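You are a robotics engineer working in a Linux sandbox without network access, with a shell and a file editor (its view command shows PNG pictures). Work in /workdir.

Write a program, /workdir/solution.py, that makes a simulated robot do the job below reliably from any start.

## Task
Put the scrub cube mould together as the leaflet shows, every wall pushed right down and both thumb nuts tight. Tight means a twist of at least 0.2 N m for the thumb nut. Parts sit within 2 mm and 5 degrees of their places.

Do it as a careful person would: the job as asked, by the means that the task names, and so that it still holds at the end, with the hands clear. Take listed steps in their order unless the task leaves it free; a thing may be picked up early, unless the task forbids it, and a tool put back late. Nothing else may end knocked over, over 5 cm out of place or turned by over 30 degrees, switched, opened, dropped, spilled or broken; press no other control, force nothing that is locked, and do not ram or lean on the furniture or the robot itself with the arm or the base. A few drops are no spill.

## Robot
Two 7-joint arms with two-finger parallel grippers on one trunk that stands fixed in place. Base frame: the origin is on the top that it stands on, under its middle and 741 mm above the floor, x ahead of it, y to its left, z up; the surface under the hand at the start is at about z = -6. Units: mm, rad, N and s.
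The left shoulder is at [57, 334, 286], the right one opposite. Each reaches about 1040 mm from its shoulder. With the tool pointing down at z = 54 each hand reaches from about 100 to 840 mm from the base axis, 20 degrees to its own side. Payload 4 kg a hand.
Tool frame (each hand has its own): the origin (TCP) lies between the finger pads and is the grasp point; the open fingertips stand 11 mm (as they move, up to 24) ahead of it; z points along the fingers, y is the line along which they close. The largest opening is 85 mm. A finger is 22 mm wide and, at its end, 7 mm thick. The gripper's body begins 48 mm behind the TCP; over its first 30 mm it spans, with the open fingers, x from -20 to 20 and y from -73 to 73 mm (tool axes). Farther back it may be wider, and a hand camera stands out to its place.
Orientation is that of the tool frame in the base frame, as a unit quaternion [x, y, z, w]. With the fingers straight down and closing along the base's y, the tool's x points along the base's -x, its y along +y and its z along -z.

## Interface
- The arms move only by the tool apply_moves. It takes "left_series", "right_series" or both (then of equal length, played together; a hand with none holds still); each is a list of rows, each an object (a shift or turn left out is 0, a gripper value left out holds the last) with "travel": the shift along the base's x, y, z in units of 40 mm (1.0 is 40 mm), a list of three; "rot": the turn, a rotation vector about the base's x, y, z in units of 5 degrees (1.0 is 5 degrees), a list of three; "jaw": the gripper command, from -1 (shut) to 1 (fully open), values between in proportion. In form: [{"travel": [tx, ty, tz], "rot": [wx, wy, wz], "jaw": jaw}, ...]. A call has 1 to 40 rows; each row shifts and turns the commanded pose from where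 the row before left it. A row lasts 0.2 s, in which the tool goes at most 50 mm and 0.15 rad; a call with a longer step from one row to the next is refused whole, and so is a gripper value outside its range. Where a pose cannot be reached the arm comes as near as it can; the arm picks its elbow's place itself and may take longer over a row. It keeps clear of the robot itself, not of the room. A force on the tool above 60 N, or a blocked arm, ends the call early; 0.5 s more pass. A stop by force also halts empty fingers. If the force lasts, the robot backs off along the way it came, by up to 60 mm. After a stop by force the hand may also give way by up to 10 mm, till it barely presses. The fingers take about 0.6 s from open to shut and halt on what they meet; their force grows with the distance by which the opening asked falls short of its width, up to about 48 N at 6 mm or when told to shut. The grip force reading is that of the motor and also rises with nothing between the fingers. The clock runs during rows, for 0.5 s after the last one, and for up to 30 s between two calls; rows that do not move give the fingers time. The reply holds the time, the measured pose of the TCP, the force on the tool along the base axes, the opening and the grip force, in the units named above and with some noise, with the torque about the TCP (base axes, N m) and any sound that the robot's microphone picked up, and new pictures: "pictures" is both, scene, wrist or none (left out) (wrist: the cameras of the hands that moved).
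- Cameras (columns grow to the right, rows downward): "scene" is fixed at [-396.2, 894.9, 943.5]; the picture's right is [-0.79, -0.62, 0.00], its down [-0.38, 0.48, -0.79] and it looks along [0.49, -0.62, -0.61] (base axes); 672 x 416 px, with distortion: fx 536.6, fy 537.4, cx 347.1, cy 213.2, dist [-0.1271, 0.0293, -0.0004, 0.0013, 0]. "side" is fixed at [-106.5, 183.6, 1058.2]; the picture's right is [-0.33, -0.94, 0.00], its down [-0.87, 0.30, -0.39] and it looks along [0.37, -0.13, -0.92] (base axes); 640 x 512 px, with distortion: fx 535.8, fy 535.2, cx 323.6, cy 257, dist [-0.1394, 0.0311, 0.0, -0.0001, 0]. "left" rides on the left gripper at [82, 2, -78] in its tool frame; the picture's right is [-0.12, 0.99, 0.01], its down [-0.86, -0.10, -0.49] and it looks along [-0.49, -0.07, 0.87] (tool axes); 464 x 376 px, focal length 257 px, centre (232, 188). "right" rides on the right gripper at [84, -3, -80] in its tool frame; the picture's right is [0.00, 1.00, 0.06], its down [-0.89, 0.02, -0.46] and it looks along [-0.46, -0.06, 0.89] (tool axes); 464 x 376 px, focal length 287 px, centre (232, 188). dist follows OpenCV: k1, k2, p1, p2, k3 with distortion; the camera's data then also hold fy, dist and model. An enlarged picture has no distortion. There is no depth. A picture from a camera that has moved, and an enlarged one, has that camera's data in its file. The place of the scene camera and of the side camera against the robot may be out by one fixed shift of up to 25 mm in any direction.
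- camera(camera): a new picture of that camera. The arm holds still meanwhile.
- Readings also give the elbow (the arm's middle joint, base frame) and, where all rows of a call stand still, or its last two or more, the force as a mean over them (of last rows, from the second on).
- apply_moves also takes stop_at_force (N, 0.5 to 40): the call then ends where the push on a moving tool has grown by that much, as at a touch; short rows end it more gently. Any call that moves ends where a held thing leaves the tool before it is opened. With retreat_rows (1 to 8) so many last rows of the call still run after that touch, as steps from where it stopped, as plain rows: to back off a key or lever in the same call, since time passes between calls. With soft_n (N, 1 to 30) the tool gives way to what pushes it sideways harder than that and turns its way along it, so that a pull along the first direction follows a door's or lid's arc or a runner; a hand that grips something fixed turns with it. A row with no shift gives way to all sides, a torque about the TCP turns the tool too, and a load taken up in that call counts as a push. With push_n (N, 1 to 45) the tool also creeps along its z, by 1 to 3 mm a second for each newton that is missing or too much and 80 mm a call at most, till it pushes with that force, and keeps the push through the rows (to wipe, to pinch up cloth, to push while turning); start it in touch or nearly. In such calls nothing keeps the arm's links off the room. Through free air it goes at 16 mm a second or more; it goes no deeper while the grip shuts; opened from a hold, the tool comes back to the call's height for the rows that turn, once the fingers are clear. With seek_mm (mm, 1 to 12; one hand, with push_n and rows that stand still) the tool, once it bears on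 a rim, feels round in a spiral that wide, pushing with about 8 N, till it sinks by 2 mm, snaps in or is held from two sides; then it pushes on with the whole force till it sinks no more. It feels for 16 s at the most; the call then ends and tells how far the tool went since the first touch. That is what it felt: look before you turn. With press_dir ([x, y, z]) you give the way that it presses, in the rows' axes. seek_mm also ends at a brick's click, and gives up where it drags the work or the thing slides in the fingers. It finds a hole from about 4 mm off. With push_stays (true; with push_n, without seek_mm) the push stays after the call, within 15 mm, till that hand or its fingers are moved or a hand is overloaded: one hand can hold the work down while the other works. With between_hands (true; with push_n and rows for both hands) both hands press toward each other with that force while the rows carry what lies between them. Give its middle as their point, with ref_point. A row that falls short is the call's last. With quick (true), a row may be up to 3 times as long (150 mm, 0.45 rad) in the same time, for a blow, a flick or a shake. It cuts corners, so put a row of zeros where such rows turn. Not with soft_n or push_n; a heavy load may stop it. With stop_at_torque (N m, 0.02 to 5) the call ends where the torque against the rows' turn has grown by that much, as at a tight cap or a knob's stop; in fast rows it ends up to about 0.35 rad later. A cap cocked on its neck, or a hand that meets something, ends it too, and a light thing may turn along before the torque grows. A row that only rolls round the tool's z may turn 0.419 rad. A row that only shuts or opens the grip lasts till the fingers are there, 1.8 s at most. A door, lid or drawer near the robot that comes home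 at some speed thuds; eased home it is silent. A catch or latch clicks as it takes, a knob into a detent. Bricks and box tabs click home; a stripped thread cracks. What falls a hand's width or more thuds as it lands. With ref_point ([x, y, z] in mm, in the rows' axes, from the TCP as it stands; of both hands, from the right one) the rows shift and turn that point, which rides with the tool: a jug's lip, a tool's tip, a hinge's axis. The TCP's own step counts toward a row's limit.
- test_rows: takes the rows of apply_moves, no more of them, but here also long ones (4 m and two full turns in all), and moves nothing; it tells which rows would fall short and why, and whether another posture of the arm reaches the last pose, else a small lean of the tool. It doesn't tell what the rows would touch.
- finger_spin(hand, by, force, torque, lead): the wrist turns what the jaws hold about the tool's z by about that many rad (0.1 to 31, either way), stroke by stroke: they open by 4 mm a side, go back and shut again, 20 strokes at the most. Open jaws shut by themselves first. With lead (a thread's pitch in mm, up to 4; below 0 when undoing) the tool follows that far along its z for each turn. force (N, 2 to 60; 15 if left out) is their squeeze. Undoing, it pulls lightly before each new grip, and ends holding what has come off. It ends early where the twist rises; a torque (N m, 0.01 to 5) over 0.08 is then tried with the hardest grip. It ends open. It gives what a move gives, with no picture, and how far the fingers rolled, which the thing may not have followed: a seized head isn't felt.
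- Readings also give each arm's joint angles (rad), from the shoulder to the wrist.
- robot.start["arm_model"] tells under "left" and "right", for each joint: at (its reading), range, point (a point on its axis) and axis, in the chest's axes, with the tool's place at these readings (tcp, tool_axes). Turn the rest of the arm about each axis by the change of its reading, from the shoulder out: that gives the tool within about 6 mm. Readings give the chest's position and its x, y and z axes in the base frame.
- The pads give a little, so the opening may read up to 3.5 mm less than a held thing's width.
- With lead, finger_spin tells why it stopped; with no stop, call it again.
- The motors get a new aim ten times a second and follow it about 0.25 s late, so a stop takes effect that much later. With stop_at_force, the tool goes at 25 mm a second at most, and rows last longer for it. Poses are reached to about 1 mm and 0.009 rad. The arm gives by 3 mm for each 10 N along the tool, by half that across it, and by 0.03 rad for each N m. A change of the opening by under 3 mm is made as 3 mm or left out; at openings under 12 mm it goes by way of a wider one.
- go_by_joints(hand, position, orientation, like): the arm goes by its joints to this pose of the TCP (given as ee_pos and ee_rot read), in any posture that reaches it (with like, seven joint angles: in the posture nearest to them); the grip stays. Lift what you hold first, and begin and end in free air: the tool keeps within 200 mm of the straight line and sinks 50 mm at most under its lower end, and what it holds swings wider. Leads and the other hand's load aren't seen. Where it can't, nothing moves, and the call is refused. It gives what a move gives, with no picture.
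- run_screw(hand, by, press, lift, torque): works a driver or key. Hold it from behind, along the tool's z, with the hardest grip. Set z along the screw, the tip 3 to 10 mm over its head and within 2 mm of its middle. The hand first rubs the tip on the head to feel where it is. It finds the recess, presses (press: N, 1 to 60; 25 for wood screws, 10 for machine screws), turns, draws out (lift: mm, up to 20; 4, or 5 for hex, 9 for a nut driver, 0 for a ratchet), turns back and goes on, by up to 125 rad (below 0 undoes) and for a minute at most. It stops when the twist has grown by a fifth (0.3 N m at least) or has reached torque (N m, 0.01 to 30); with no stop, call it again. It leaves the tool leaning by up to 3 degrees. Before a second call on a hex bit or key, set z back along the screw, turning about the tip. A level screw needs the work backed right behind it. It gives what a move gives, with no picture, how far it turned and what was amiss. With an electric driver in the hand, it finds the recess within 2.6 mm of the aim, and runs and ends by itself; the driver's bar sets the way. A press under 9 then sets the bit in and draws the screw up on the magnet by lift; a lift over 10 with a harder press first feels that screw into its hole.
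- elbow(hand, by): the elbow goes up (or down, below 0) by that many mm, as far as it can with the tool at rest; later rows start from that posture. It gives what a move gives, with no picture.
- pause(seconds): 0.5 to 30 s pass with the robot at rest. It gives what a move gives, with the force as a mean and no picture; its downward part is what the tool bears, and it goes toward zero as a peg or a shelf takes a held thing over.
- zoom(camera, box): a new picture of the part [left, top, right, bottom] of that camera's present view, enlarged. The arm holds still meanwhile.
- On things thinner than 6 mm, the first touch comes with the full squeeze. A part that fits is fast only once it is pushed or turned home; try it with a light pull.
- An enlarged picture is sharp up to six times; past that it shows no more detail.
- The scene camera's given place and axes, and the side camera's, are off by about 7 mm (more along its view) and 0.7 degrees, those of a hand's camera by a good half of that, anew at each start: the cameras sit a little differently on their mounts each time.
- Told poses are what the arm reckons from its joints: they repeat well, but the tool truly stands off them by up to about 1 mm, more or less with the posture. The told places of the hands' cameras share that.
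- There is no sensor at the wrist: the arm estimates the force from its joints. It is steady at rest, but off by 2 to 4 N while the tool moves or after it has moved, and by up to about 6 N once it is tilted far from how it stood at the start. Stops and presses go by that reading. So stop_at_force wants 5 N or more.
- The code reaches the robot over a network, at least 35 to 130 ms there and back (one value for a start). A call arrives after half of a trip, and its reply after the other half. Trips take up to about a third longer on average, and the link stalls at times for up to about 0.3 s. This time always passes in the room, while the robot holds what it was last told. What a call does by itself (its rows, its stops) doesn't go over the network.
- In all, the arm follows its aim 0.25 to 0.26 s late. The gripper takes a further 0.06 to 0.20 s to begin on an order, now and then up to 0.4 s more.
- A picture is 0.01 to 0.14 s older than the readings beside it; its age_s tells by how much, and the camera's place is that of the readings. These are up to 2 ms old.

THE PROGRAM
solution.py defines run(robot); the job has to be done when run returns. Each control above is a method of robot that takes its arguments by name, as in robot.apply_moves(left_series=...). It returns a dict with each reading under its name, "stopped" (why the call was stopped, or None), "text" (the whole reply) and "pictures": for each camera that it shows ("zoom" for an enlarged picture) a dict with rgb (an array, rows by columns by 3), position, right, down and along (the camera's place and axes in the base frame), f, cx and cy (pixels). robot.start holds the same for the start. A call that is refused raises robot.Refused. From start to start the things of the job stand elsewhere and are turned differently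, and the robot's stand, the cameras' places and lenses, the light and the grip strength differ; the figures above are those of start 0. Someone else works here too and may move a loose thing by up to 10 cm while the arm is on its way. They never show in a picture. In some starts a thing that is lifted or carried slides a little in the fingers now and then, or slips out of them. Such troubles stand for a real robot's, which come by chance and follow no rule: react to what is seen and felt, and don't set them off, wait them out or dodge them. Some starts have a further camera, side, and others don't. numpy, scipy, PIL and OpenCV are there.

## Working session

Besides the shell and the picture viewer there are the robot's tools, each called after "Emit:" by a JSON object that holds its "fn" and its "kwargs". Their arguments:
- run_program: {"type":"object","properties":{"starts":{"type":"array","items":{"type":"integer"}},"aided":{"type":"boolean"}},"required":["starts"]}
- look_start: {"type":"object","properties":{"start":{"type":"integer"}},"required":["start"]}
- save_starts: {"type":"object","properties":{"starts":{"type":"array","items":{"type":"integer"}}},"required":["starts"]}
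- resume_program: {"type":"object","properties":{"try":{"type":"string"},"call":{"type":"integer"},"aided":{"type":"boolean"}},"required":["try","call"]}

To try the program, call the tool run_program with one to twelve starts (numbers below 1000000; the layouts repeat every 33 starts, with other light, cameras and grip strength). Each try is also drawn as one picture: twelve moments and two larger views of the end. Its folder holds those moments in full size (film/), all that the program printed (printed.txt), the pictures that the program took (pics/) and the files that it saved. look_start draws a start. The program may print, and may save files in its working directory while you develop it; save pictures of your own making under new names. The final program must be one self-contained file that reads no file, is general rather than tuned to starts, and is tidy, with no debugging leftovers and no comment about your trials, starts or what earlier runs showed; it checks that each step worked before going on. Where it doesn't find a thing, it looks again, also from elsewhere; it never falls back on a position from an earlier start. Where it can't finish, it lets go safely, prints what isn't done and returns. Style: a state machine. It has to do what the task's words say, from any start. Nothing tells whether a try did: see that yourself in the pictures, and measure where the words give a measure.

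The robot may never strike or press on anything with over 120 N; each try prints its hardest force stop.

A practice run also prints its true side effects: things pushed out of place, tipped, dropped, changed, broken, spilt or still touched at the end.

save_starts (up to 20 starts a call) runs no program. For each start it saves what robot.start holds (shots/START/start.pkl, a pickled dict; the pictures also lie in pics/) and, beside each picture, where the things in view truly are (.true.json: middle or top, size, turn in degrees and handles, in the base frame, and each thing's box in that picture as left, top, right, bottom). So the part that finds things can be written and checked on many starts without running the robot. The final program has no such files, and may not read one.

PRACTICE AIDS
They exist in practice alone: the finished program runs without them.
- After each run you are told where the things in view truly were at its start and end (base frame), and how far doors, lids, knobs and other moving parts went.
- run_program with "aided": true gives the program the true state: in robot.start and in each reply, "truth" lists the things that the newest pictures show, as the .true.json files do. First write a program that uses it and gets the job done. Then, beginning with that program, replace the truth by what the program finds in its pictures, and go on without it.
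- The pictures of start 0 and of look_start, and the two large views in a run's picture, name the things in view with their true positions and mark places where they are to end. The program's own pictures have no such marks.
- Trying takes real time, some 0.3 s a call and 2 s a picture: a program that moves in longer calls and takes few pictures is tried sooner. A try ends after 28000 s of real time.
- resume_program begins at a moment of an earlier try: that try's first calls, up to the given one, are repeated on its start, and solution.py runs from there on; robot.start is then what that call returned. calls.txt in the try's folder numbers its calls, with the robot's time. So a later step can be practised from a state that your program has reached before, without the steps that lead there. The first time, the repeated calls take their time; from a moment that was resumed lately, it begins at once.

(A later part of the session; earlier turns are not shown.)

```bash
cd /workdir && cat src/f_arms.py src/h_plan.py
```

```text
from e_search import *  # DEV


# -------------------------------------------------------------------- arms

HAND_BOXES = [[(-38, -45, -150), (38, 45, -76)], [(20, -26, -120), (112, 26, -62)],
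              [(-42, -45, -210), (75, 45, -140)], [(-42, -42, -350), (42, 42, -140)]]
WIDE_OPEN = 85.0


def hand_at(frames, opening):
    return place(frames, np.concatenate([finger_boxes(opening), HAND_BOXES]))


class Trouble(Exception):
    """A step has not worked."""


class Link:
    """The robot's controls and its newest readings."""

    def __init__(self, robot):
        self.robot, self.readings = robot, dict(robot.start)

    def call(self, control, **arguments):
        try:
            reply = getattr(self.robot, control)(**arguments)
        except self.robot.Refused as refusal:
            raise Trouble(f"{control} was refused: {refusal}") from None
        self.readings.update(reply)
        record(self, control, arguments, reply)  # DBG
        return reply


class Arm:
    """One arm with its gripper and camera."""

    def __init__(self, link, name):
        self.link, self.name, self.side = link, name, 1 if name == "left" else -1
        self.kinematics = Kinematics(link.readings["arm_model"][name], np.array(link.readings["chest position"]))
        self.camera = Camera(link.readings["pictures"][name], self.tool)
        self.load, self.hold = None, None   # the thing in the fingers, and its frame in the tool's

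    def reading(self, name):
        return np.array(self.link.readings[f"{self.name}_{name}"], float)

    @property
    def tool(self):
        return pose(Rotation.from_quat(self.reading("ee_rot")).as_matrix(), self.reading("ee_pos"))

    @property
    def joints(self):
        return self.reading("joint angles")

    @property
    def opening(self):
        return float(self.reading("gripper_width"))

    def links(self, q):
        """Boxes round the shoulder, the rest of the upper arm, and the forearm."""
        points, axes, _ = self.kinematics.chain(q)
        points[:, 2] = (points[:, 1] + points[:, 3]) / 2
        starts, ends = points[:, [1, 2, 3]], points[:, [2, 3, 5]]
        along, hinge = axes[:, [2, 2, 4]], axes[:, [3, 3, 3]]
        halves = norm(ends - starts, axis=2, keepdims=True) * Z / 2 + (44, 58, 40)
        return np.stack([np.cross(hinge, along), hinge, along, (starts + ends) / 2, halves], 2)

    def body(self, q, shoulder=False):
        """Boxes round the arm, the hand and its load."""
        frames = self.kinematics.frames(q)
        boxes = [self.links(q)[:, 0 if shoulder else 1:], hand_at(frames, self.opening)]
        if self.load:
            boxes.append(place(frames @ self.hold, self.load.shape.boxes * self.load.size))
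        return np.concatenate(boxes, 1)

    def postures(self, frames):
        """A posture for each frame, and whether it keeps away from the joints' limits and a straight elbow."""
        frames = np.reshape(frames, (-1, 4, 4))
        q, good = np.zeros((len(frames), 7)), np.zeros(len(frames), bool)
        low = self.kinematics.low + (0.1, 0.1, 0.1, 0.5, 0.1, 0.1, 0.2)
        high = self.kinematics.high - (0.1, 0.1, 0.1, 0.08, 0.1, 0.1, 0.2)
        for swivel in (0.0, -0.4 * self.side, 0.4 * self.side):
            rest = np.nonzero(~good)[0]
            if len(rest):
                q[rest], reached = self.kinematics.solve(frames[rest], swivel)
                good[rest] = reached & ((q[rest] > low) & (q[rest] < high)).all(1)
        return q, good

    def effort(self, q):
        """How far the joints have to go to the postures (rad)."""
        return np.abs(q - self.joints).max(-1)

    def passable(self, start, end, obstacles):
        """Whether the joints can go straight from one posture to the other."""
        path = np.linspace(start, end, int(np.abs(end - start).max() / 0.05) + 2)
        room = clearance(self.body(path), obstacles, 20)
        places = self.kinematics.frames(path)[:, :3, 3]
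        stray = norm(places[:, None] - np.linspace(places[0], places[-1], 30), axis=2).min(1).max()
        sink = min(places[0, 2], places[-1, 2]) - places[:, 2].min()
        return (room > np.minimum(room[0], np.maximum(room[-1], 6)) - 4).all() and stray < 185 and sink < 40

    def waypoints(self, goal, obstacles):
        """Free postures between here and the goal: some high and upright, the rest scattered."""
        line = np.linspace(self.joints, goal, 5)
        frames = self.kinematics.frames(line)
        tops = np.clip(np.linspace(frames[0, :3, 3], frames[-1, :3, 3], 5), (220, -700, 230), (290, 700, 230))
        upright = [tool_down(top, heading(frame[:3, 1]) - 90) for top, frame in zip(tops, frames)]
        scattered = np.linspace(self.joints, goal, 120) + CHANCE.normal(0, 0.4, (120, 7)) * CHANCE.random((120, 1))
        q = np.concatenate([self.kinematics.refine(upright, line, rounds=15)[0], scattered])
        free = (clearance(self.body(q), obstacles, 20).min(1) >= 20) & (self.kinematics.frames(q)[:, 2, 3] > 160)
        return q[free & (self.kinematics.slack(q) > 0.05)][:45]

    def travel(self, goal, obstacles):
        """Goes by the joints to a posture, along the shortest free chain of waypoints."""
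        if self.passable(self.joints, goal, obstacles) and self._go_by_joints(goal):
            return
        nodes, here = np.concatenate([[goal, self.joints], self.waypoints(goal, obstacles)]), 1
        costs = 1 + np.abs(nodes[:, None] - nodes).max(2) + 0.5 * (np.arange(len(nodes)) > 6)
        costs[0, 1] = np.inf
        while here:
            following = dijkstra(costs, indices=0, return_predecessors=True)[1]
            if following[here] < 0:
                raise Trouble(f"the {self.name} arm finds no free way")
            legs = [(here, following[here])]
            while legs[-1][1]:
                legs.append((legs[-1][1], following[legs[-1][1]]))
            barred = next((leg for leg in legs if not self.passable(*nodes[list(leg)], obstacles)), None)
            if barred is None and self._go_by_joints(nodes[following[here]]):
                here = following[here]
            else:
                costs[(barred or legs[0])[::-1]] = np.inf

    def _go_by_joints(self, q):
        """False where the robot refuses the way."""
        frame = self.kinematics.frames(q)[0]
        try:
            reply = self.link.call("go_by_joints", hand=self.name, position=frame[:3, 3].tolist(), like=q.tolist(),
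                                   orientation=Rotation.from_matrix(frame[:3, :3]).as_quat().tolist())
        except Trouble:
            note("REFUSED", self.name, q)  # DBG
            return False
        if reply["stopped"]:
            raise Trouble(f"the {self.name} arm was stopped: {reply['stopped']}")
        return True

    def play(self, rows, **options):
        """Runs rows and returns why they were stopped, if they were."""
        for first in range(0, len(rows), 40):
            reply = self.link.call("apply_moves", **{self.name + "_series": rows[first:first + 40]}, **options)
            if reply["stopped"]:
                return reply["stopped"]
        return None

    def _rows(self, goals, step):
        rows = []
        for start, goal in zip((self.tool,) + goals, goals):
            way, twist = goal[:3, 3] - start[:3, 3], deg(turn_of(goal[:3, :3] @ start[:3, :3].T))
            count = int(max(norm(way) / step, norm(twist) / 7)) + 1
            rows += [{"travel": (way / count / 40).tolist(), "rot": (twist / count / 5).tolist()}] * count
        return rows

    def glide(self, *goals, step=25.0):
        """Moves in straight lines through the goals."""
        stopped = self.play(self._rows(goals, step))
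        if stopped:
            raise Trouble(f"the {self.name} arm was stopped: {stopped}")

    def feel(self, *goals, force, step=5.0):
        """Moves slowly through the goals. True if a touch has ended that."""
        return bool(self.play(self._rows(goals, step), stop_at_force=force))

    def set_jaws(self, opening):
        if abs(opening - self.opening) > 1:
            self.play([{"jaw": float(np.clip(2 * opening / WIDE_OPEN - 1, -1, 1))}])

    def look(self, points=None):
        """A picture with the arm at rest, enlarged round the points if there are any."""
        self.link.call("pause", seconds=0.6)
        box = None if points is None else self.camera.window(self.tool, points)
        if box is None:
            return View(self.link.call("camera", camera=self.name)["pictures"][self.name], self.camera, self.opening)
        return View(self.link.call("zoom", camera=self.name, box=box)["pictures"]["zoom"], self.camera, self.opening)

    def vantages(self, target, distance, obstacles):
        """Free postures whose camera has the target in view: joints, (yaw, lean, aside), and line of sight."""
        angles = np.array([(yaw, lean, aside) for yaw in range(0, 360, 15)
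                           for lean in (-35, -20, -5, 10, 25) for aside in (-20, 0, 20)])
        frames = np.array([tool_down(target, yaw, lean) for yaw, lean, _ in angles])
        cameras = frames @ self.camera.mount
        aims = unit(np.tan(rad(angles[:, 2:])) * X + (0, -0.22, 1))
        sights = np.einsum("nij,nj->ni", cameras[:, :3, :3], aims)
        frames[:, :3, 3] += target - distance * sights - cameras[:, :3, 3]
        q, good = self.postures(frames)
        good[good] = clearance(self.body(q[good]), obstacles, 25).min(1) >= 25 if good.any() else []
        return q[good], angles[good], sights[good]
from g_scene import *  # DEV


# ------------------------------------------------------------------- grips

PAD_DEPTH = 10.0    # from the fingertip to the middle of the pad's end


class Grips:
    """Ways to hold a part across one width: tool frames in the part's frame, and what each one costs."""

    def __init__(self, width, play, attitudes, pads):
        self.width, self.opening = width, width + play
        back = shift(0, 0, PAD_DEPTH - tip_of(width))
        self.frames = np.array([shift(*pad[:3]) @ attitude @ back for pad in pads for attitude in attitudes])
        self.costs = np.repeat([pad[3] for pad in pads], len(attitudes))


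def grips_for(shape, size):
    """All grips on a shape. A pad is given by the place of its end's middle, and a cost."""
    about_y = [spin(Y, angle) for angle in range(0, 360, 15)]
    across_y = [attitude @ spin(Z, flip) for attitude in about_y for flip in (0, 180)]
    if shape is NUT:
        kinds = [(2 * NUT_RADIUS * size, [spin(Z, twist) @ attitude for twist in range(0, 360, 30) for attitude in about_y],
                  [(0, 0, NUT_HEIGHT * size + rise, cost) for rise, cost in ((-5.5, 0.2), (-2.5, 0), (1.5, 0.3))])]
    else:
        (end, face, _), top = shape.boxes[:, 1].max(0) * size, (48 if shape in (SIDE, LONG) else RIM) * size
        face = min(face, 4 * size)
        xs = [x * size for x in (-68, -50, -37, -18, 0, 18, 37, 50, 68) if abs(x) * size < end - 8]
        on_faces = [(x, 0, z, 0.02 * abs(x)) for x in xs for z in (top - PAD_DEPTH, PAD_DEPTH)]
        if shape is CROSS:
            on_faces += [(0, 0, top + 16 * size + rise, cost) for rise, cost in ((-3, -0.5), (0, 0))]
        kinds = [(2 * face, across_y, on_faces)]
        for side in (-1, 1):
            kinds.append((top, [spin(X, -90 * side) @ spin(Z, flip) for flip in (0, 180)],
                          [(x, side * (face + beyond - PAD_DEPTH), top / 2, 0.5 + 0.01 * abs(x) - 0.05 * beyond)
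                           for x in xs if abs(x) > 30 * size for beyond in (0, 6)]))
        if shape is END:
            kinds.append((32 * size, [spin(Z, 90) @ attitude for attitude in across_y],
                          [(0, y, top + rise, 0.03 * (y + 2 * rise - 12)) for y in (18, 21, 24, 28) for rise in (-3, 1, 4)]))
    return [Grips(width, play, attitudes, pads) for width, attitudes, pads in kinds for play in (12, 7)]


# ---------------------------------------------------------------- planning

# The arms keep low over the far side of the table, and off the robot's trunk and shoulders.
KEEP_OUT = place(pose(), [[(380, -2000, 605), (900, 2000, 900)], [(640, -2000, 0), (900, 2000, 900)],
                          [(-300, 640, 0), (190, 2000, 330)],
                          [(-100, -55, 0), (75, 55, 150)], [(-300, -35, 0), (45, 35, 900)],
                          [(8, 278, 0), (112, 382, 335)], [(8, -382, 0), (112, -278, 335)]])
CLUTTER = 80.0      # nothing but the leaflet stands higher than this over the table
CARRY_HEIGHT = CLUTTER + 22
STANDOFF = 60.0
HANDOVER_COST = 8.0
STROKES = (120, 90, 60, 45)     # degrees by which the wrist turns a nut at a time, as the room allows


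class Grasp:
    """One arm's grip on one part."""

    def __init__(self, cost, arm, part, grips, index):
        self.cost, self.arm, self.part = cost, arm, part
        self.grip, self.width, self.opening = grips.frames[index], grips.width, grips.opening


class Planner:
    """Chooses grips and takes the arms through free air."""

    def __init__(self, arms, scene):
        self.arms, self.scene = arms, scene
        self.rests = {arm: arm.postures(tool_down((280, 600 * arm.side, 240), 170 * arm.side))[0][0] for arm in arms}

    def other(self, arm):
        return self.arms[arm is self.arms[0]]

    def obstacles(self, arm, posture=None, floor=0.0):
        """What an arm must not touch, with the other arm as it is or in the given posture."""
        other, scene = self.other(arm), self.scene
        ground = [[(-500, -2000, -100), (900, 2000, scene.table + floor)]]
        if not scene.leaflet:
            ground.append([(440, -2000, 0), (900, 2000, 200)])
        return joined([KEEP_OUT, place(pose(), ground), boxes_of(scene.things()),
                       *other.body(other.joints if posture is None else posture, shoulder=True)])

    def travel(self, arm, posture):
        if arm.effort(posture) > 0.01:
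            arm.travel(posture, self.obstacles(arm, floor=CLUTTER))

    def go(self, arm, frame):
        q, good = arm.postures(frame)
        if not good[0]:
            raise Trouble(f"the {arm.name} arm cannot reach its goal")
        self.travel(arm, q[0])

    def park(self, arm):
        if gap(arm.tool, arm.kinematics.frames(self.rests[arm])[0])[0] > 10:
            self.travel(arm, self.rests[arm])

    def standoff(self, frames):
        """The tool frames drawn back along the fingers till the hand is over everything."""
        lowest = corners_of(hand_at(frames, 40))[..., 2].min((-1, -2))
        back = np.maximum((self.scene.table + CARRY_HEIGHT - lowest) / np.maximum(-frames[..., 2, 2], 0.4), STANDOFF)
        result = frames.copy()
        result[..., :3, 3] -= back[..., None] * frames[..., :3, 2]
        return result

    def way_cost(self, arm, ways, opening, obstacles):
        """What it costs to pass through each row of tool frames: more where it is narrow, endless where it is barred."""
        room, last = np.full(len(ways), 6.0), None
        for frames in np.swapaxes(ways, 0, 1):
            alive = room > 0.5
            if alive.any():
                room[alive] = np.minimum(room[alive], clearance(hand_at(frames[alive], opening), obstacles, 6).min(1))
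            alive, q = room > 0.5, np.zeros((len(ways), 7))
            if alive.any():
                q[alive], good = arm.postures(frames[alive])
                good &= clearance(arm.links(q[alive])[:, 1:], obstacles, 10).min(1) >= 10
                room[alive] *= good & (last is None or np.abs(q - last)[alive].max(1) < 1.2)
            last = q
        return np.where(room > 0.5, 2 / np.maximum(room, 0.5), np.inf)

    def work_cost(self, arm, frames, opening, swing=()):
        """What it costs to come to each tool frame, to lift from it and to roll the tool by each `swing` there."""
        cost = np.where(frames[:, 2, 2] < -0.45, 4 * (1 + frames[:, 2, 2]), np.inf)
        frames = frames[np.isfinite(cost)]
        ways = [frames, frames @ shift(0, 0, -20), self.standoff(frames), shift(0, 0, CARRY_HEIGHT) @ frames,
                shift(0, 0, 20) @ frames] + [frames @ spin(Z, angle) for angle in swing]
        obstacles = self.obstacles(arm, self.rests[self.other(arm)])
        cost[np.isfinite(cost)] += self.way_cost(arm, np.stack(ways, 1), opening, obstacles)
        return cost

    def spin_cost(self, arm, frames, stroke=STROKES[-1]):
        """What it costs to turn a nut by strokes round each tool frame."""
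        cost = np.where(frames[:, 2, 2] < -0.99, 0.0, np.inf)
        swing = np.array([-1, -2, -1, 1, 2]) * stroke / 4
        cost[cost == 0] = self.work_cost(arm, frames[cost == 0], 2 * NUT_RADIUS * self.scene.size + 8, swing)
        return cost

    def seat_costs(self, arm, seat, grips, opening):
        """What it costs to set a part into its seat: a row for each grip, a column for each way round."""
        frames = seat.frames(self.scene.mould) @ grips[:, None]
        flat = frames.reshape(-1, 4, 4)
        if seat.shape is NUT:
            flat = shift(0, 0, 6) @ flat
            return np.minimum(self.spin_cost(arm, flat), self.work_cost(arm, flat, opening) + 3).reshape(frames.shape[:2])
        return self.work_cost(arm, flat, opening).reshape(frames.shape[:2])

    def choose_grasp(self, seat, whim):
        """The best way to pick up a part for the seat. `whim` lets other ways win now and then."""
        best, mould = None, self.scene.mould
        over_mould = place(mould.frame, [np.array([(-115, -60, 0), (115, 60, 100)]) * mould.size])
        for part in self.scene.loose_like(seat.shape):
            spare = 20.0 * (clearance(part.boxes(), over_mould).min() > 0)
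            for grips, arm in product(grips_for(part.shape, part.size), self.arms):
                costs = spare + grips.costs + self.work_cost(arm, part.frame @ grips.frames, grips.opening)
                costs += whim * CHANCE.random(len(costs))
                costs[costs >= (best.cost if best else np.inf)] = np.inf
                onward = self.seat_costs(arm, seat, grips.frames[np.isfinite(costs)], grips.opening)
                costs[np.isfinite(costs)] += onward.min(1, initial=HANDOVER_COST)
                if costs.min() < (best.cost if best else np.inf):
                    best = Grasp(costs.min(), arm, part, grips, costs.argmin())
        return best

    def choose_handover(self, held, seat, whim):
        """The other arm's grasp on a held part, and the part's frame in the air for the handover."""
        giver, taker, part = held.arm, self.other(held.arm), held.part
        grip, options = inv(giver.hold), []
        hand = joined([hand_at(grip, giver.opening), *hand_at([grip, grip @ shift(0, 0, -30)], held.opening)])
        body = Thing(part.shape, pose(), part.size).boxes()
        for grips in grips_for(part.shape, part.size):
            way = np.concatenate([hand_at(grips.frames @ shift(0, 0, -back), opening) for back, opening in
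                                  ((0, grips.width + 7), (0, grips.opening), (20, grips.opening), (STANDOFF - 10, WIDE_OPEN))], 1)
            room = np.minimum(clearance(way, hand, 20).min(1), 4 * clearance(way, body, 6).min(1))
            costs = grips.costs + np.where(room > 1, 20 / np.maximum(room, 1), np.inf) + whim * CHANCE.random(len(room))
            onward = self.seat_costs(taker, seat, grips.frames[np.isfinite(costs)], grips.opening)
            costs[np.isfinite(costs)] += onward.min(1, initial=2 * HANDOVER_COST)
            options += [Grasp(costs[i], taker, part, grips, i) for i in np.argsort(costs)[:6] if costs[i] < np.inf]
        for grasp in sorted(options, key=lambda option: option.cost):
            frame = self.meeting_frame({giver: grip, taker: grasp.grip})
            if frame is not None:
                return grasp, frame
        raise Trouble(f"the {part.shape.kind} cannot be handed over")

    def meeting_frame(self, grips):
        """A frame in the air at which both arms can hold a part by their grips, or None."""
        frames = np.tile(np.eye(4), (3000, 1, 1))
        frames[:, :3, :3] = Rotation.from_quat(CHANCE.normal(size=(len(frames), 4))).as_matrix()
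        frames[:, :3, 3] = CHANCE.uniform((260, -80, 150), (340, 80, 240), (len(frames), 3))
        costs = frames[:, 2, 3] / 200
        for arm, grip in grips.items():
            costs += 3 * norm((frames @ grip)[:, :3, 2] - unit(np.array([0, -arm.side, -1.0])), axis=1) ** 2
        frames = frames[np.argsort(costs)[:200]]
        good, bodies = True, []
        for arm, grip in grips.items():
            ways = np.stack([frames @ grip, frames @ grip @ shift(0, 0, -STANDOFF)], 1)
            obstacles = self.obstacles(arm, self.rests[self.other(arm)], CLUTTER)
            obstacles[:, 4] += 20
            good &= np.isfinite(self.way_cost(arm, ways, WIDE_OPEN, obstacles))
            bodies.append(arm.links(arm.postures(ways[:, 0])[0]))
        return next((frames[i] for i in np.nonzero(good)[0] if clearance(bodies[0][i], bodies[1][i]).min() >= 30), None)

    def free_place(self, arm):
        """The tool frame that has the arm's load resting on a free part of the table."""
        frames = np.array([tool_down(spot, yaw) for spot in grid((180, 400), (-200, 400), 25, 0) for yaw in (0, 90, 180, 270)])
        loads = place(frames @ arm.hold, arm.load.shape.boxes * arm.load.size)
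        rise = self.scene.table - min(corners_of(loads)[..., 2].min(), -tip_of(arm.opening)) + 1
        frames[:, 2, 3] += rise
        loads[:, :, 3, 2] += rise
        room = clearance(loads, joined([KEEP_OUT, boxes_of(self.scene.things())]), 60).min(1)
        return frames[(self.work_cost(arm, frames, arm.opening + 12) - room).argmin()]

    def views_of(self, arm, target, distance, radius, count=3):
        """Pictures of a place from several sides."""
        self.park(self.other(arm))
        arm.set_jaws(WIDE_OPEN)
        q, _, sights = arm.vantages(target, distance, self.obstacles(arm, floor=CLUTTER))
        if not len(q):
            raise Trouble(f"the {arm.name} arm cannot get a view")
        costs, views = 6 * np.maximum(sights[:, 2] + 0.8, 0) + 0.5 * CHANCE.random(len(q)), []
        for _ in range(count):
            best = (costs + arm.effort(q)).argmin()
            self.travel(arm, q[best])
            views.append(arm.look(target + np.insert(circle(0, 0, radius, 8), 2, 0, 1)))
            costs += 5 * np.maximum(0.65 - norm(sights - sights[best], axis=1), 0)
        return views
```

```bash
cd /workdir && cat src/g_scene.py src/i_job.py
```

```text
from f_arms import *  # DEV


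# ------------------------------------------------------------------- scene

PARTS = (SIDE, LONG, CROSS, END, NUT)


class Scene:
    """What the pictures have shown of the work."""

    def __init__(self):
        self.table, self.size = -4.0, 1.0
        self.mould, self.leaflet, self.boards = None, None, []
        self.loose = []     # the parts that close pictures have shown

    def things(self):
        return [thing for thing in [self.mould, self.leaflet] + self.boards + self.loose if thing]

    def parts(self):
        return [self.mould] + self.loose

    def loose_like(self, shape):
        return [part for part in self.loose if part.shape is shape]

    def find_leaflet(self, views):
        """Finds the leaflet by its coloured drawings and the bare paper under them."""
        frames = np.array([shift(*spot) for spot in grid((360, 640), (-500, 500), 8, self.table)])
        frames = np.concatenate([frames @ spin(Z, yaw) @ spin(X, LEAFLET_LEAN) for yaw in range(-120, -59, 2)])
        marks = np.concatenate([DRAWINGS + offset for offset in (-18 * X, 18 * X, -9 * Y, 9 * Y, -42 * Y)])
        points, scores = marks @ frames[:, :3, :3].transpose(0, 2, 1) + frames[:, None, :3, 3], 0
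        for view in views:
            coloured = cv2.GaussianBlur(np.float32(view.glow[..., PURPLE:] > (10, 35)).max(2), (0, 0), 3)
            coloured[view.covered([])] = 0
            scores += coloured[view.cells(points)] @ np.repeat((1, 1, 1, 1, -4), len(DRAWINGS))
        self.leaflet = Thing(LEAFLET, frames[scores.argmax()], 1.0)

    def find_flat(self, shape, views, sizes):
        """The likeliest place of something that lies flat on the table."""
        maps, found = [EdgeMap(view, shape, [self.leaflet]) for view in views], {}
        for size in sizes:
            spots = grid((90, 470), (-560, 600), 20, self.table + np.ptp(shape.boxes[..., 2]) * size / 2)
            spots = spots[np.any([view.sees(spots) for view in views], 0)]
            found.update(search(shape, size, maps, spots, attitudes_of(range(0, shape.period, 10)), True, 1))
        return max(found, key=found.get)

    def follow(self, thing, views, blockers):
        """Fits something that lies flat on the table and may have slid a little."""
        height = self.table - thing.shape.boxes[..., 2].min() * thing.size
        thing.frame = shift(*thing.frame[:2, 3], height) @ spin(Z, heading(thing.frame[:3, 0]))
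        return fit(thing, views, Belief(thing, (5, 5, 0.5), (0.1, 0.1, 3)), (4, 2, 1), blockers)

    def refind_mould(self, views):
        """Follows the mould if the pictures show its place, and searches them if it has left that."""
        blockers = [boxes_of(self.loose)]
        support = self.follow(self.mould, views, blockers)
        if support.tried > 300 and support.share < 0.7:
            other = self.find_flat(self.mould.shape, views, [self.size])
            if self.follow(other, views, blockers).share > max(support.share, 0.55):
                self.mould.frame = other.frame

    def calibrate(self, views):
        """Finds the size of the bare base, the table's height and how a camera sits. False if they don't agree."""
        base, matches = self.mould, []
        spots = base.middle() + grid((-30, 31), (-30, 31), 15, 0)
        for view in views:
            seen, = search(base.shape, base.size, [EdgeMap(view, base.shape, [])], spots, base.frame[None, :3, :3], True, 1)
            fit(seen, [view], Belief(seen, 30, 2), (5, 3, 1.5))
            matches.append(Match(seen, view, 1))
            matches[-1].thing = base
        belief = Belief(base, 30, (0.3, 0.3, 10))
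        solve(base, matches, belief, size_doubt=0.05)
        return fit(base, views, belief, (2, 1), size_doubt=0.05).share > 0.8

    def candidates(self, shape, views, count):
        """Places where the pictures may show a part that is not known yet, with their scores."""
        maps = [EdgeMap(view, shape, [self.leaflet] + self.parts()) for view in views]
        if shape is NUT:
            spots = spots_in(maps, self.table + np.arange(10, 80, 9), 6)
            attitudes = attitudes_of(range(0, 360, 45), range(0, 181, 45))
        else:
            spots = spots_in(maps, self.table + np.array([10, 33, 60]), 12)
            attitudes = attitudes_of(range(0, shape.period, 15), range(0, 360, 30))
        return search(shape, self.size, maps, spots, attitudes, count=count)

    def support(self, part, views, reaches, others=()):
        blockers = boxes_of(self.things() + list(others), but=part)
        return fit(part, views, Belief(part, 4, 8), reaches, [blockers])

    def update(self, views, shapes):
        """Brings the loose parts into line with close pictures of one place."""
        self.refind_mould(views)
        for board in self.boards:
            self.follow(board, views, [boxes_of(self.loose)])
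        doubtful = []
        for part in list(self.loose):
            if sum(view.sees(part.corners()).mean() > 0.7 for view in views) >= 2:
                if self.support(part, views, (3, 2, 1)).share < 0.85:
                    self.loose.remove(part)
                    doubtful.append(part)
        while self._take_in(views, doubtful + [part for shape in shapes for part in self.candidates(shape, views, 8)]):
            doubtful = []

    def _take_in(self, views, candidates):
        """Adds those candidates that go together and that the pictures bear out. Returns them."""
        merits, chosen = {}, []
        for part in candidates:
            support = self.support(part, views, (3, 2, 1))
            merits[part] = support.hits - 0.55 * support.tried
        for part in sorted(merits, key=merits.get, reverse=True):
            if merits[part] > 0 and part.points()[:, 2].min() > self.table - 3 and not part.overlaps(self.parts() + chosen):
                chosen.append(part)
        supports = [self.support(part, views, (2, 1), chosen) for part in chosen]
        note("take in", *[f"{p.shape.kind[:5]} {p.middle().round()} up {p.frame[2, 2]:.2f} {s.share:.2f}/{s.tried};" for p, s in zip(chosen, supports)])  # DBG
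        sure = [part for part, support in zip(chosen, supports)
                if support.share > 0.75 and support.witnesses >= 2]
        self.loose += sure
        return sure
from h_plan import *  # DEV


# ----------------------------------------------------------- state machine

# Where each hand takes its overview from: x, y, yaw and lean.
STATIONS = {"left": [(270, 20, 0, -25), (240, -10, 100, 10), (295, 190, 100, 10), (240, 390, 100, 10)],
            "right": [(240, -440, -100, 10), (295, -240, -100, 10), (330, -240, -10, -20), (240, -40, -100, 10)]}
# The views of the base that calibrate a camera: yaw from the way to the shoulder, lean and distance.
CALIBRATION_VIEWS = [(70, -5, 200), (35, -20, 230), (0, 25, 210), (-35, 10, 330), (-70, -5, 200)]
STILL = {"travel": [0, 0, 0]}
TIGHT = 0.4         # N m, twice the twist that is asked for
PATIENCE = 8        # how often one step may take the same detour

State = Enum("State", "START SURVEY CALIBRATE FIND INSPECT LOCATE PICK HAND_OVER CARRY ALIGN INSERT "
                      "REGRIP SCREW TIGHTEN CHECK RECOVER FINISH GIVE_UP DONE")
DETOURS = (State.RECOVER, State.LOCATE, State.HAND_OVER)


class Job:
    """Each state is a method of its name, which returns the next state or raises Trouble."""

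    def __init__(self, robot):
        self.link = Link(robot)
        self.arms = [Arm(self.link, name) for name in HANDS]
        self.scene = Scene()
        self.planner = Planner(self.arms, self.scene)
        self.seats = list(SEATS)            # those still empty; the first is being filled
        self.calibrated = False
        self.overview, self.visited = [], []    # the survey's pictures, and the places in them already inspected
        self.lead = None                    # a place that needs a close look
        self.grasp = None                   # the last grasp that was tried
        self.way_round = 0                  # which of the seat's frames the held part goes to
        self.visits = Counter()             # how often each state has been entered in this step

    def run(self, state=State.START):
        while state is not State.DONE:
            checkpoint(self, state)  # DBG
            self.visits[state] += 1
            if state in DETOURS and self.visits[state] > PATIENCE:
                state = State.GIVE_UP
            try:
                state = getattr(self, state.name.lower())()
            except Trouble as trouble:
                print(f"{state.name.lower()}: {trouble}")
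                note("TROUBLE", trouble)  # DBG
                state = State.DONE if state is State.GIVE_UP else State.RECOVER

    @property
    def troubles(self):
        return self.visits[State.RECOVER]

    @property
    def arm(self):
        return self.grasp.arm

    @property
    def part(self):
        return self.grasp.part

    @property
    def seat(self):
        return self.seats[0]

    def missing(self):
        """The shapes of which fewer parts are known than are needed."""
        needed = [seat.shape for seat in self.seats]
        return [shape for shape in PARTS if len(self.scene.loose_like(shape)) < needed.count(shape)]

    # ---- finding

    def start(self):
        for arm in self.arms:
            arm.glide(tool_down((min(arm.tool[0, 3], 300), arm.tool[1, 3], 250)), step=45)
        return State.SURVEY

    def survey(self):
        """Pictures of the whole table, from other places each time that something has gone wrong."""
        self.overview, self.visited = [], []
        for arm in self.arms:
            self.planner.park(self.planner.other(arm))
            arm.set_jaws(WIDE_OPEN)
            views = []
            for station in STATIONS[arm.name]:
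                tries = station + CHANCE.normal(0, (15, 25, 12, 5), (30, 4)) * np.linspace(self.troubles > 0, 2, 30)[:, None]
                q, good = arm.postures([tool_down((x, y, 270), yaw, lean) for x, y, yaw, lean in tries])
                good &= clearance(arm.body(q), self.planner.obstacles(arm), 20).min(1) >= 20
                if good.any():
                    self.planner.travel(arm, q[good][0])
                    views.append(arm.look())
            if views and not self.calibrated:
                arm.camera.balance_white(views)
            self.overview += views
        self.scene.find_leaflet(self.overview)
        if not self.calibrated:
            return State.CALIBRATE
        self.scene.refind_mould(self.overview)
        return State.FIND

    def calibrate(self):
        """Measures the bare base, and on it each hand's camera."""
        scene = self.scene
        base = scene.mould = scene.find_flat(make_base(), self.overview, (0.95, 1.05))
        sizes, views = [], []
        for arm in self.arms[::-1]:
            self.planner.park(self.planner.other(arm))
            to_shoulder = heading(arm.kinematics.shoulder - base.middle())
            for yaw, lean, distance in CALIBRATION_VIEWS:
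                q, angles, _ = arm.vantages(base.frame[:3, 3], distance, self.planner.obstacles(arm, floor=CLUTTER))
                if len(q):
                    off = np.abs((angles - (to_shoulder - yaw * arm.side, lean, 0) + 180) % 360 - 180)
                    self.planner.travel(arm, q[(off @ (1, 3, 2)).argmin()])
                    views.append(arm.look(base.points()))
            own = [view for view in views if view.camera is arm.camera]
            if len(own) < 3 or not scene.calibrate(own):
                raise Trouble("the base has not been found")
            sizes.append(base.size)
            note("cal", arm.name, base.size * 1000, base.frame[:3, 3], arm.camera.correction[:3, 3])  # DBG
        scene.size = base.size = np.mean(sizes)
        for arm in self.arms:
            own = [view for view in views if view.camera is arm.camera]
            fit(base, own, Belief(base, 2, (0.1, 0.1, 1)), (2, 1), size_doubt=1e-5)
        scene.table = base.frame[2, 3] - BASE_HEIGHT * scene.size
        scene.boards = [scene.find_flat(shape, self.overview, [scene.size]) for shape in BOARDS]
        note("leaflet", scene.leaflet.frame[:3, 3], "boards", *[b.middle() for b in scene.boards], "table", scene.table)  # DBG
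        self.calibrated = True
        return State.FIND

    def find(self):
        """Decides where to look next, until the parts are known."""
        if self.lead is None and self.overview and self.missing() and len(self.visited) < 6:
            for guess in self.scene.candidates(self.missing()[0], self.overview, 40):
                if all(norm(guess.middle() - place) > 40 for place in self.visited):
                    self.lead = guess.middle()
                    break
        if self.lead is not None:
            return State.INSPECT
        if self.scene.loose_like(self.seat.shape):
            return State.PICK
        if self.overview:
            self.overview = []
            raise Trouble(f"no {self.seat.shape.kind} has been found")
        return State.SURVEY

    def inspect(self):
        place_, self.lead = self.lead, None
        self.visited.append(place_)
        note("inspect", place_)  # DBG
        views = self.planner.views_of(self.arms[int(place_[1] < 0)], place_, 260, 120)
        self.scene.update(views, self.missing())
        return State.FIND

    def locate(self):
        """Looks for the mould with the free hand."""
        self.withdraw(self.arm)
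        views = self.planner.views_of(self.planner.other(self.arm), self.scene.mould.middle(), 340, 250)
        self.scene.refind_mould(views)
        return State.CARRY

    # ---- fetching

    def withdraw(self, arm):
        """Takes a hand up out of the work: straight up with a load, else open and back along the fingers."""
        tool = arm.tool
        lowest = corners_of(arm.body(arm.joints))[..., 2].min()
        if lowest < self.scene.table + CARRY_HEIGHT - 3:
            if arm.load:
                arm.glide(moved(tool, 20 * Z), step=6)
            elif self.grasp and arm.opening < self.grasp.opening - 3:
                arm.set_jaws(self.grasp.opening)
            goal = moved(tool, (self.scene.table + CARRY_HEIGHT - lowest) * Z) if arm.load else self.planner.standoff(tool)
            arm.glide(goal)

    def take(self, grasp, doubt=1.5):
        """Goes to a part, has a last look at it and closes the fingers on it."""
        arm, part = grasp.arm, grasp.part
        arm.set_jaws(WIDE_OPEN)
        self.planner.go(arm, self.planner.standoff(part.frame @ grasp.grip))
        other = self.planner.other(arm)
        blockers = [boxes_of(self.scene.things(), but=part), hand_at(other.tool, other.opening)]
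        before = part.frame  # DBG
        support = fit(part, [arm.look(part.corners(5))], Belief(part, doubt, doubt), (2 + doubt, 3, 2, 1), blockers)
        note("last look", support.share, support.tried, part.frame[:3, 3] - before[:3, 3], gap(part.frame, before)[1])  # DBG
        if support.share < 0.6:
            raise Trouble(f"the {part.shape.kind} is not where it was")
        arm.set_jaws(grasp.opening)
        arm.glide(part.frame @ grasp.grip @ shift(0, 0, -35))
        if arm.feel(part.frame @ grasp.grip, force=12) and gap(arm.tool, part.frame @ grasp.grip)[0] > 3:
            raise Trouble(f"the fingers have met something on their way to the {part.shape.kind}")
        arm.set_jaws(0)
        if abs(arm.opening - grasp.width) > 2.5:
            arm.set_jaws(grasp.opening)
            raise Trouble(f"the fingers have not closed on the {part.shape.kind}")
        arm.load, arm.hold = part, inv(grasp.grip)

    def pick(self):
        self.overview = []
        self.grasp = self.planner.choose_grasp(self.seat, 0.3 * self.troubles)
        part = self.grasp.part if self.grasp else self.scene.loose_like(self.seat.shape)[0]
        self.lead = part.middle()
        self.scene.loose.remove(part)
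        if not self.grasp:
            raise Trouble(f"no grip reaches the {part.shape.kind}")
        note("grasp", part.shape.kind, self.arm.name, self.grasp.cost, part.middle(), "grip", self.grasp.grip[:3, 3], self.grasp.grip[:3, 2], self.grasp.opening)  # DBG
        self.planner.park(self.planner.other(self.arm))
        self.take(self.grasp)
        self.lead = None
        self.withdraw(self.arm)
        return State.CARRY

    def hand_over(self):
        """Passes the part to the other hand, in a grip that suits its seat."""
        held = self.grasp
        grasp, frame = self.planner.choose_handover(held, self.seat, 0.3 * self.troubles)
        note("handover", grasp.cost, grasp.grip[:3, 3], grasp.grip[:3, 2], grasp.opening, frame[:3, 3], (frame @ grasp.grip)[:3, 2])  # DBG
        self.planner.park(grasp.arm)
        self.planner.go(held.arm, frame @ inv(held.arm.hold))
        held.part.frame = held.arm.tool @ held.arm.hold
        self.take(grasp, 4)
        self.grasp, held.arm.load = grasp, None
        held.arm.set_jaws(held.opening)
        held.arm.glide(held.arm.tool @ shift(0, 0, -STANDOFF), step=12)
        return State.CARRY

    # ---- fitting

    def over_seat(self, height):
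        """The tool frame that has the held part so high over its seat."""
        return moved(self.seat.frames(self.scene.mould)[self.way_round], height * Z) @ inv(self.arm.hold)

    def carry(self):
        arm, planner = self.arm, self.planner
        costs = planner.seat_costs(arm, self.seat, inv(arm.hold)[None], self.grasp.opening)[0]
        if not np.isfinite(costs).any():
            return State.HAND_OVER
        frames = self.seat.frames(self.scene.mould)
        self.way_round = (costs + 0.2 * arm.effort(arm.postures(frames @ inv(arm.hold))[0])).argmin()
        high = self.over_seat(self.scene.table + CARRY_HEIGHT - frames[0, 2, 3] + 5)
        planner.park(planner.other(arm))
        planner.go(arm, high)
        return State.ALIGN

    def align(self):
        """Brings the part to just over its seat, fitting it and the mould in one picture until they are in line."""
        scene, arm, part = self.scene, self.arm, self.part
        for _ in range(4):
            part.frame = arm.tool @ arm.hold
            seated = Thing(part.shape, self.seat.frames(scene.mould)[0], part.size)
            views = [arm.look(np.concatenate([part.corners(8), seated.corners(30)]))]
            mould_share = scene.follow(scene.mould, views, [part.boxes()]).share
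            support = fit(part, views, Belief(part, (4, 0.6, 4), (0.6, 6, 0.6), arm.tool), (6, 3, 1.5, 1))
            e, g = inv(self.seat.frames(scene.mould)[self.way_round]) @ part.frame, inv(arm.tool) @ part.frame @ inv(arm.hold)  # DBG
            note("align", mould_share, support.share, support.tried, "off", e[:3, 3].round(1), deg(turn_of(e[:3, :3])).round(1), "slid", g[:3, 3].round(1), deg(turn_of(g[:3, :3])).round(1), "mould", scene.mould.frame[:3, 3].round(1))  # DBG
            if mould_share < 0.55:
                return State.LOCATE
            if support.share < 0.5:
                raise Trouble(f"the {part.shape.kind} is not seen in the fingers")
            arm.hold = inv(arm.tool) @ part.frame
            goal = self.over_seat(self.seat.entry * part.size + 4)
            distance, angle = gap(arm.tool, goal)
            if distance < 1.5 and angle < 0.8:
                break
            arm.glide(goal, step=15)
        return State.INSERT

    def insert(self):
        """Lowers the part into its seat and pushes it right down."""
        arm, entry = self.arm, self.seat.entry * self.part.size
        arm.feel(self.over_seat(entry + 1), self.over_seat(-1), force=10, step=2)
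        if self.part.shape is NUT:
            self.part.frame = arm.tool @ arm.hold
            note("nut height", arm.tool[2, 3] - self.over_seat(0)[2, 3])  # DBG
            if arm.tool[2, 3] > self.over_seat(entry - 2)[2, 3]:
                raise Trouble("the nut has not gone onto its stud")
            return State.SCREW if np.isfinite(self.planner.spin_cost(arm, self.over_seat(6)[None])[0]) else State.REGRIP
        note("touch", arm.tool[:3, 3] - self.over_seat(0)[:3, 3])  # DBG
        arm.play([STILL] * 10, push_n=min(30 + 8 * self.troubles, 45), press_dir=[0, 0, -1])
        note("pushed", arm.tool[:3, 3] - self.over_seat(0)[:3, 3])  # DBG
        if arm.tool[2, 3] > self.over_seat(2)[2, 3]:
            raise Trouble(f"the {self.part.shape.kind} has not gone right down")
        return State.CHECK

    def regrip(self):
        """Leaves the nut on its stud and takes it again from straight above."""
        nut, grips = self.part, grips_for(NUT, self.part.size)[0]
        seat = self.seat.frames(self.scene.mould)[0]
        nut.frame = moved(seat, (nut.frame[2, 3] - seat[2, 3]) * Z)
        self.arm.load = None
        self.withdraw(self.arm)
        costs = np.array([grips.costs + self.planner.spin_cost(arm, nut.frame @ grips.frames) for arm in self.arms])
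        if costs.min() == np.inf:
            raise Trouble("no hand has room to turn the nut")
        hand, index = np.unravel_index(costs.argmin(), costs.shape)
        self.grasp = Grasp(costs.min(), self.arms[hand], nut, grips, index)
        self.planner.park(self.planner.other(self.arm))
        self.take(self.grasp, 3)
        return State.SCREW

    def screw(self):
        """Runs the nut down till its twist rises."""
        arm, square = self.arm, self.arm.tool[:3, :3]
        arm.load = None
        for _ in range(6):
            stopped = self.link.call("finger_spin", hand=arm.name, by=31, force=15, lead=1.0, torque=0.12)["stopped"]
            note("spun", deg(turn_of(square.T @ arm.tool[:3, :3])), arm.tool[:3, 3] - self.over_seat(0)[:3, 3])  # DBG
            arm.glide(pose(square, arm.tool[:3, 3]))
            if stopped:
                return State.TIGHTEN
        raise Trouble("the nut does not come down")

    def tighten(self):
        """Twists the nut tight, bearing down on it so that the mould does not turn along."""
        arm, square = self.arm, self.arm.tool
        for _ in range(5):
            arm.set_jaws(0)
            arm.play([STILL] * 4, push_n=20)
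            stopped = arm.play([{"rot": [0, 0, -0.4]}] * 40, push_n=20, stop_at_torque=TIGHT)
            note("twisted", deg(turn_of(square[:3, :3].T @ arm.tool[:3, :3])))  # DBG
            arm.set_jaws(self.grasp.opening)
            arm.glide(square)
            if stopped:
                return State.CHECK
        raise Trouble("the nut does not get tight")

    def check(self):
        """Lets go, and sees that the part sits in its seat."""
        part, mould = self.part, self.scene.mould
        self.arm.load = None
        self.withdraw(self.arm)
        part.frame = self.seat.frames(mould)[0]
        views = self.planner.views_of(self.arm, part.middle(), 240, norm(np.ptp(part.corners(), axis=0)) / 2 + 30, 2)
        self.scene.follow(mould, views, [part.boxes()])
        part.frame = self.seat.frames(mould)[0]
        share = fit(part, views, Belief(part, 3, 3), (3, 2, 1), [mould.boxes()]).share
        distance, angle = part.offset_from(self.seat.frames(mould)[0])
        note("check", part.shape.kind, share, (inv(self.seat.frames(mould)[0]) @ part.frame)[:3, 3].round(1), angle, "mould", mould.frame[:3, 3].round(1), heading(mould.frame[:3, 0]))  # DBG
        if share < 0.5 or distance > 1.5 or angle > (8 if part.shape is NUT else 3):
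            self.lead = part.middle()
            raise Trouble(f"the {part.shape.kind} does not sit in its place")
        mould.shape.absorb(part.shape, self.seats.pop(0).local)
        self.visits.clear()
        return State.FIND if self.seats else State.FINISH

    # ---- endings

    def recover(self):
        """Gets the hands clear, and goes on from what they still hold."""
        self.link.call("pause", seconds=1.0)
        for arm in self.arms:
            if arm.load and arm.opening < self.grasp.width / 2:
                arm.load, self.lead = None, np.r_[arm.tool[:2, 3], self.scene.table + 25]
            self.withdraw(arm)
        if not self.calibrated:
            return State.SURVEY
        if self.grasp and self.arm.load:
            return State.CARRY
        return State.FIND if self.seats else State.FINISH

    def finish(self):
        for arm in (self.planner.other(self.arm), self.arm):
            self.planner.park(arm)
        print("The mould is put together and both nuts are tight.")
        return State.DONE

    def give_up(self):
        """Says what is left, and sets down on free table what a hand still holds."""
        print("Not done:", ", ".join(seat.shape.kind for seat in self.seats) or "parking the hands")
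        for arm in self.arms:
            if arm.load:
                self.planner.park(self.planner.other(arm))
                down = self.planner.free_place(arm)
                self.planner.go(arm, moved(down, CARRY_HEIGHT * Z))
                arm.feel(moved(down, -5 * Z), force=8)
                arm.load = None
            self.withdraw(arm)
        return State.DONE


def run(robot):
    if RESUME:  # DBG
        return resume(robot)  # DBG
    Job(robot).run()
```

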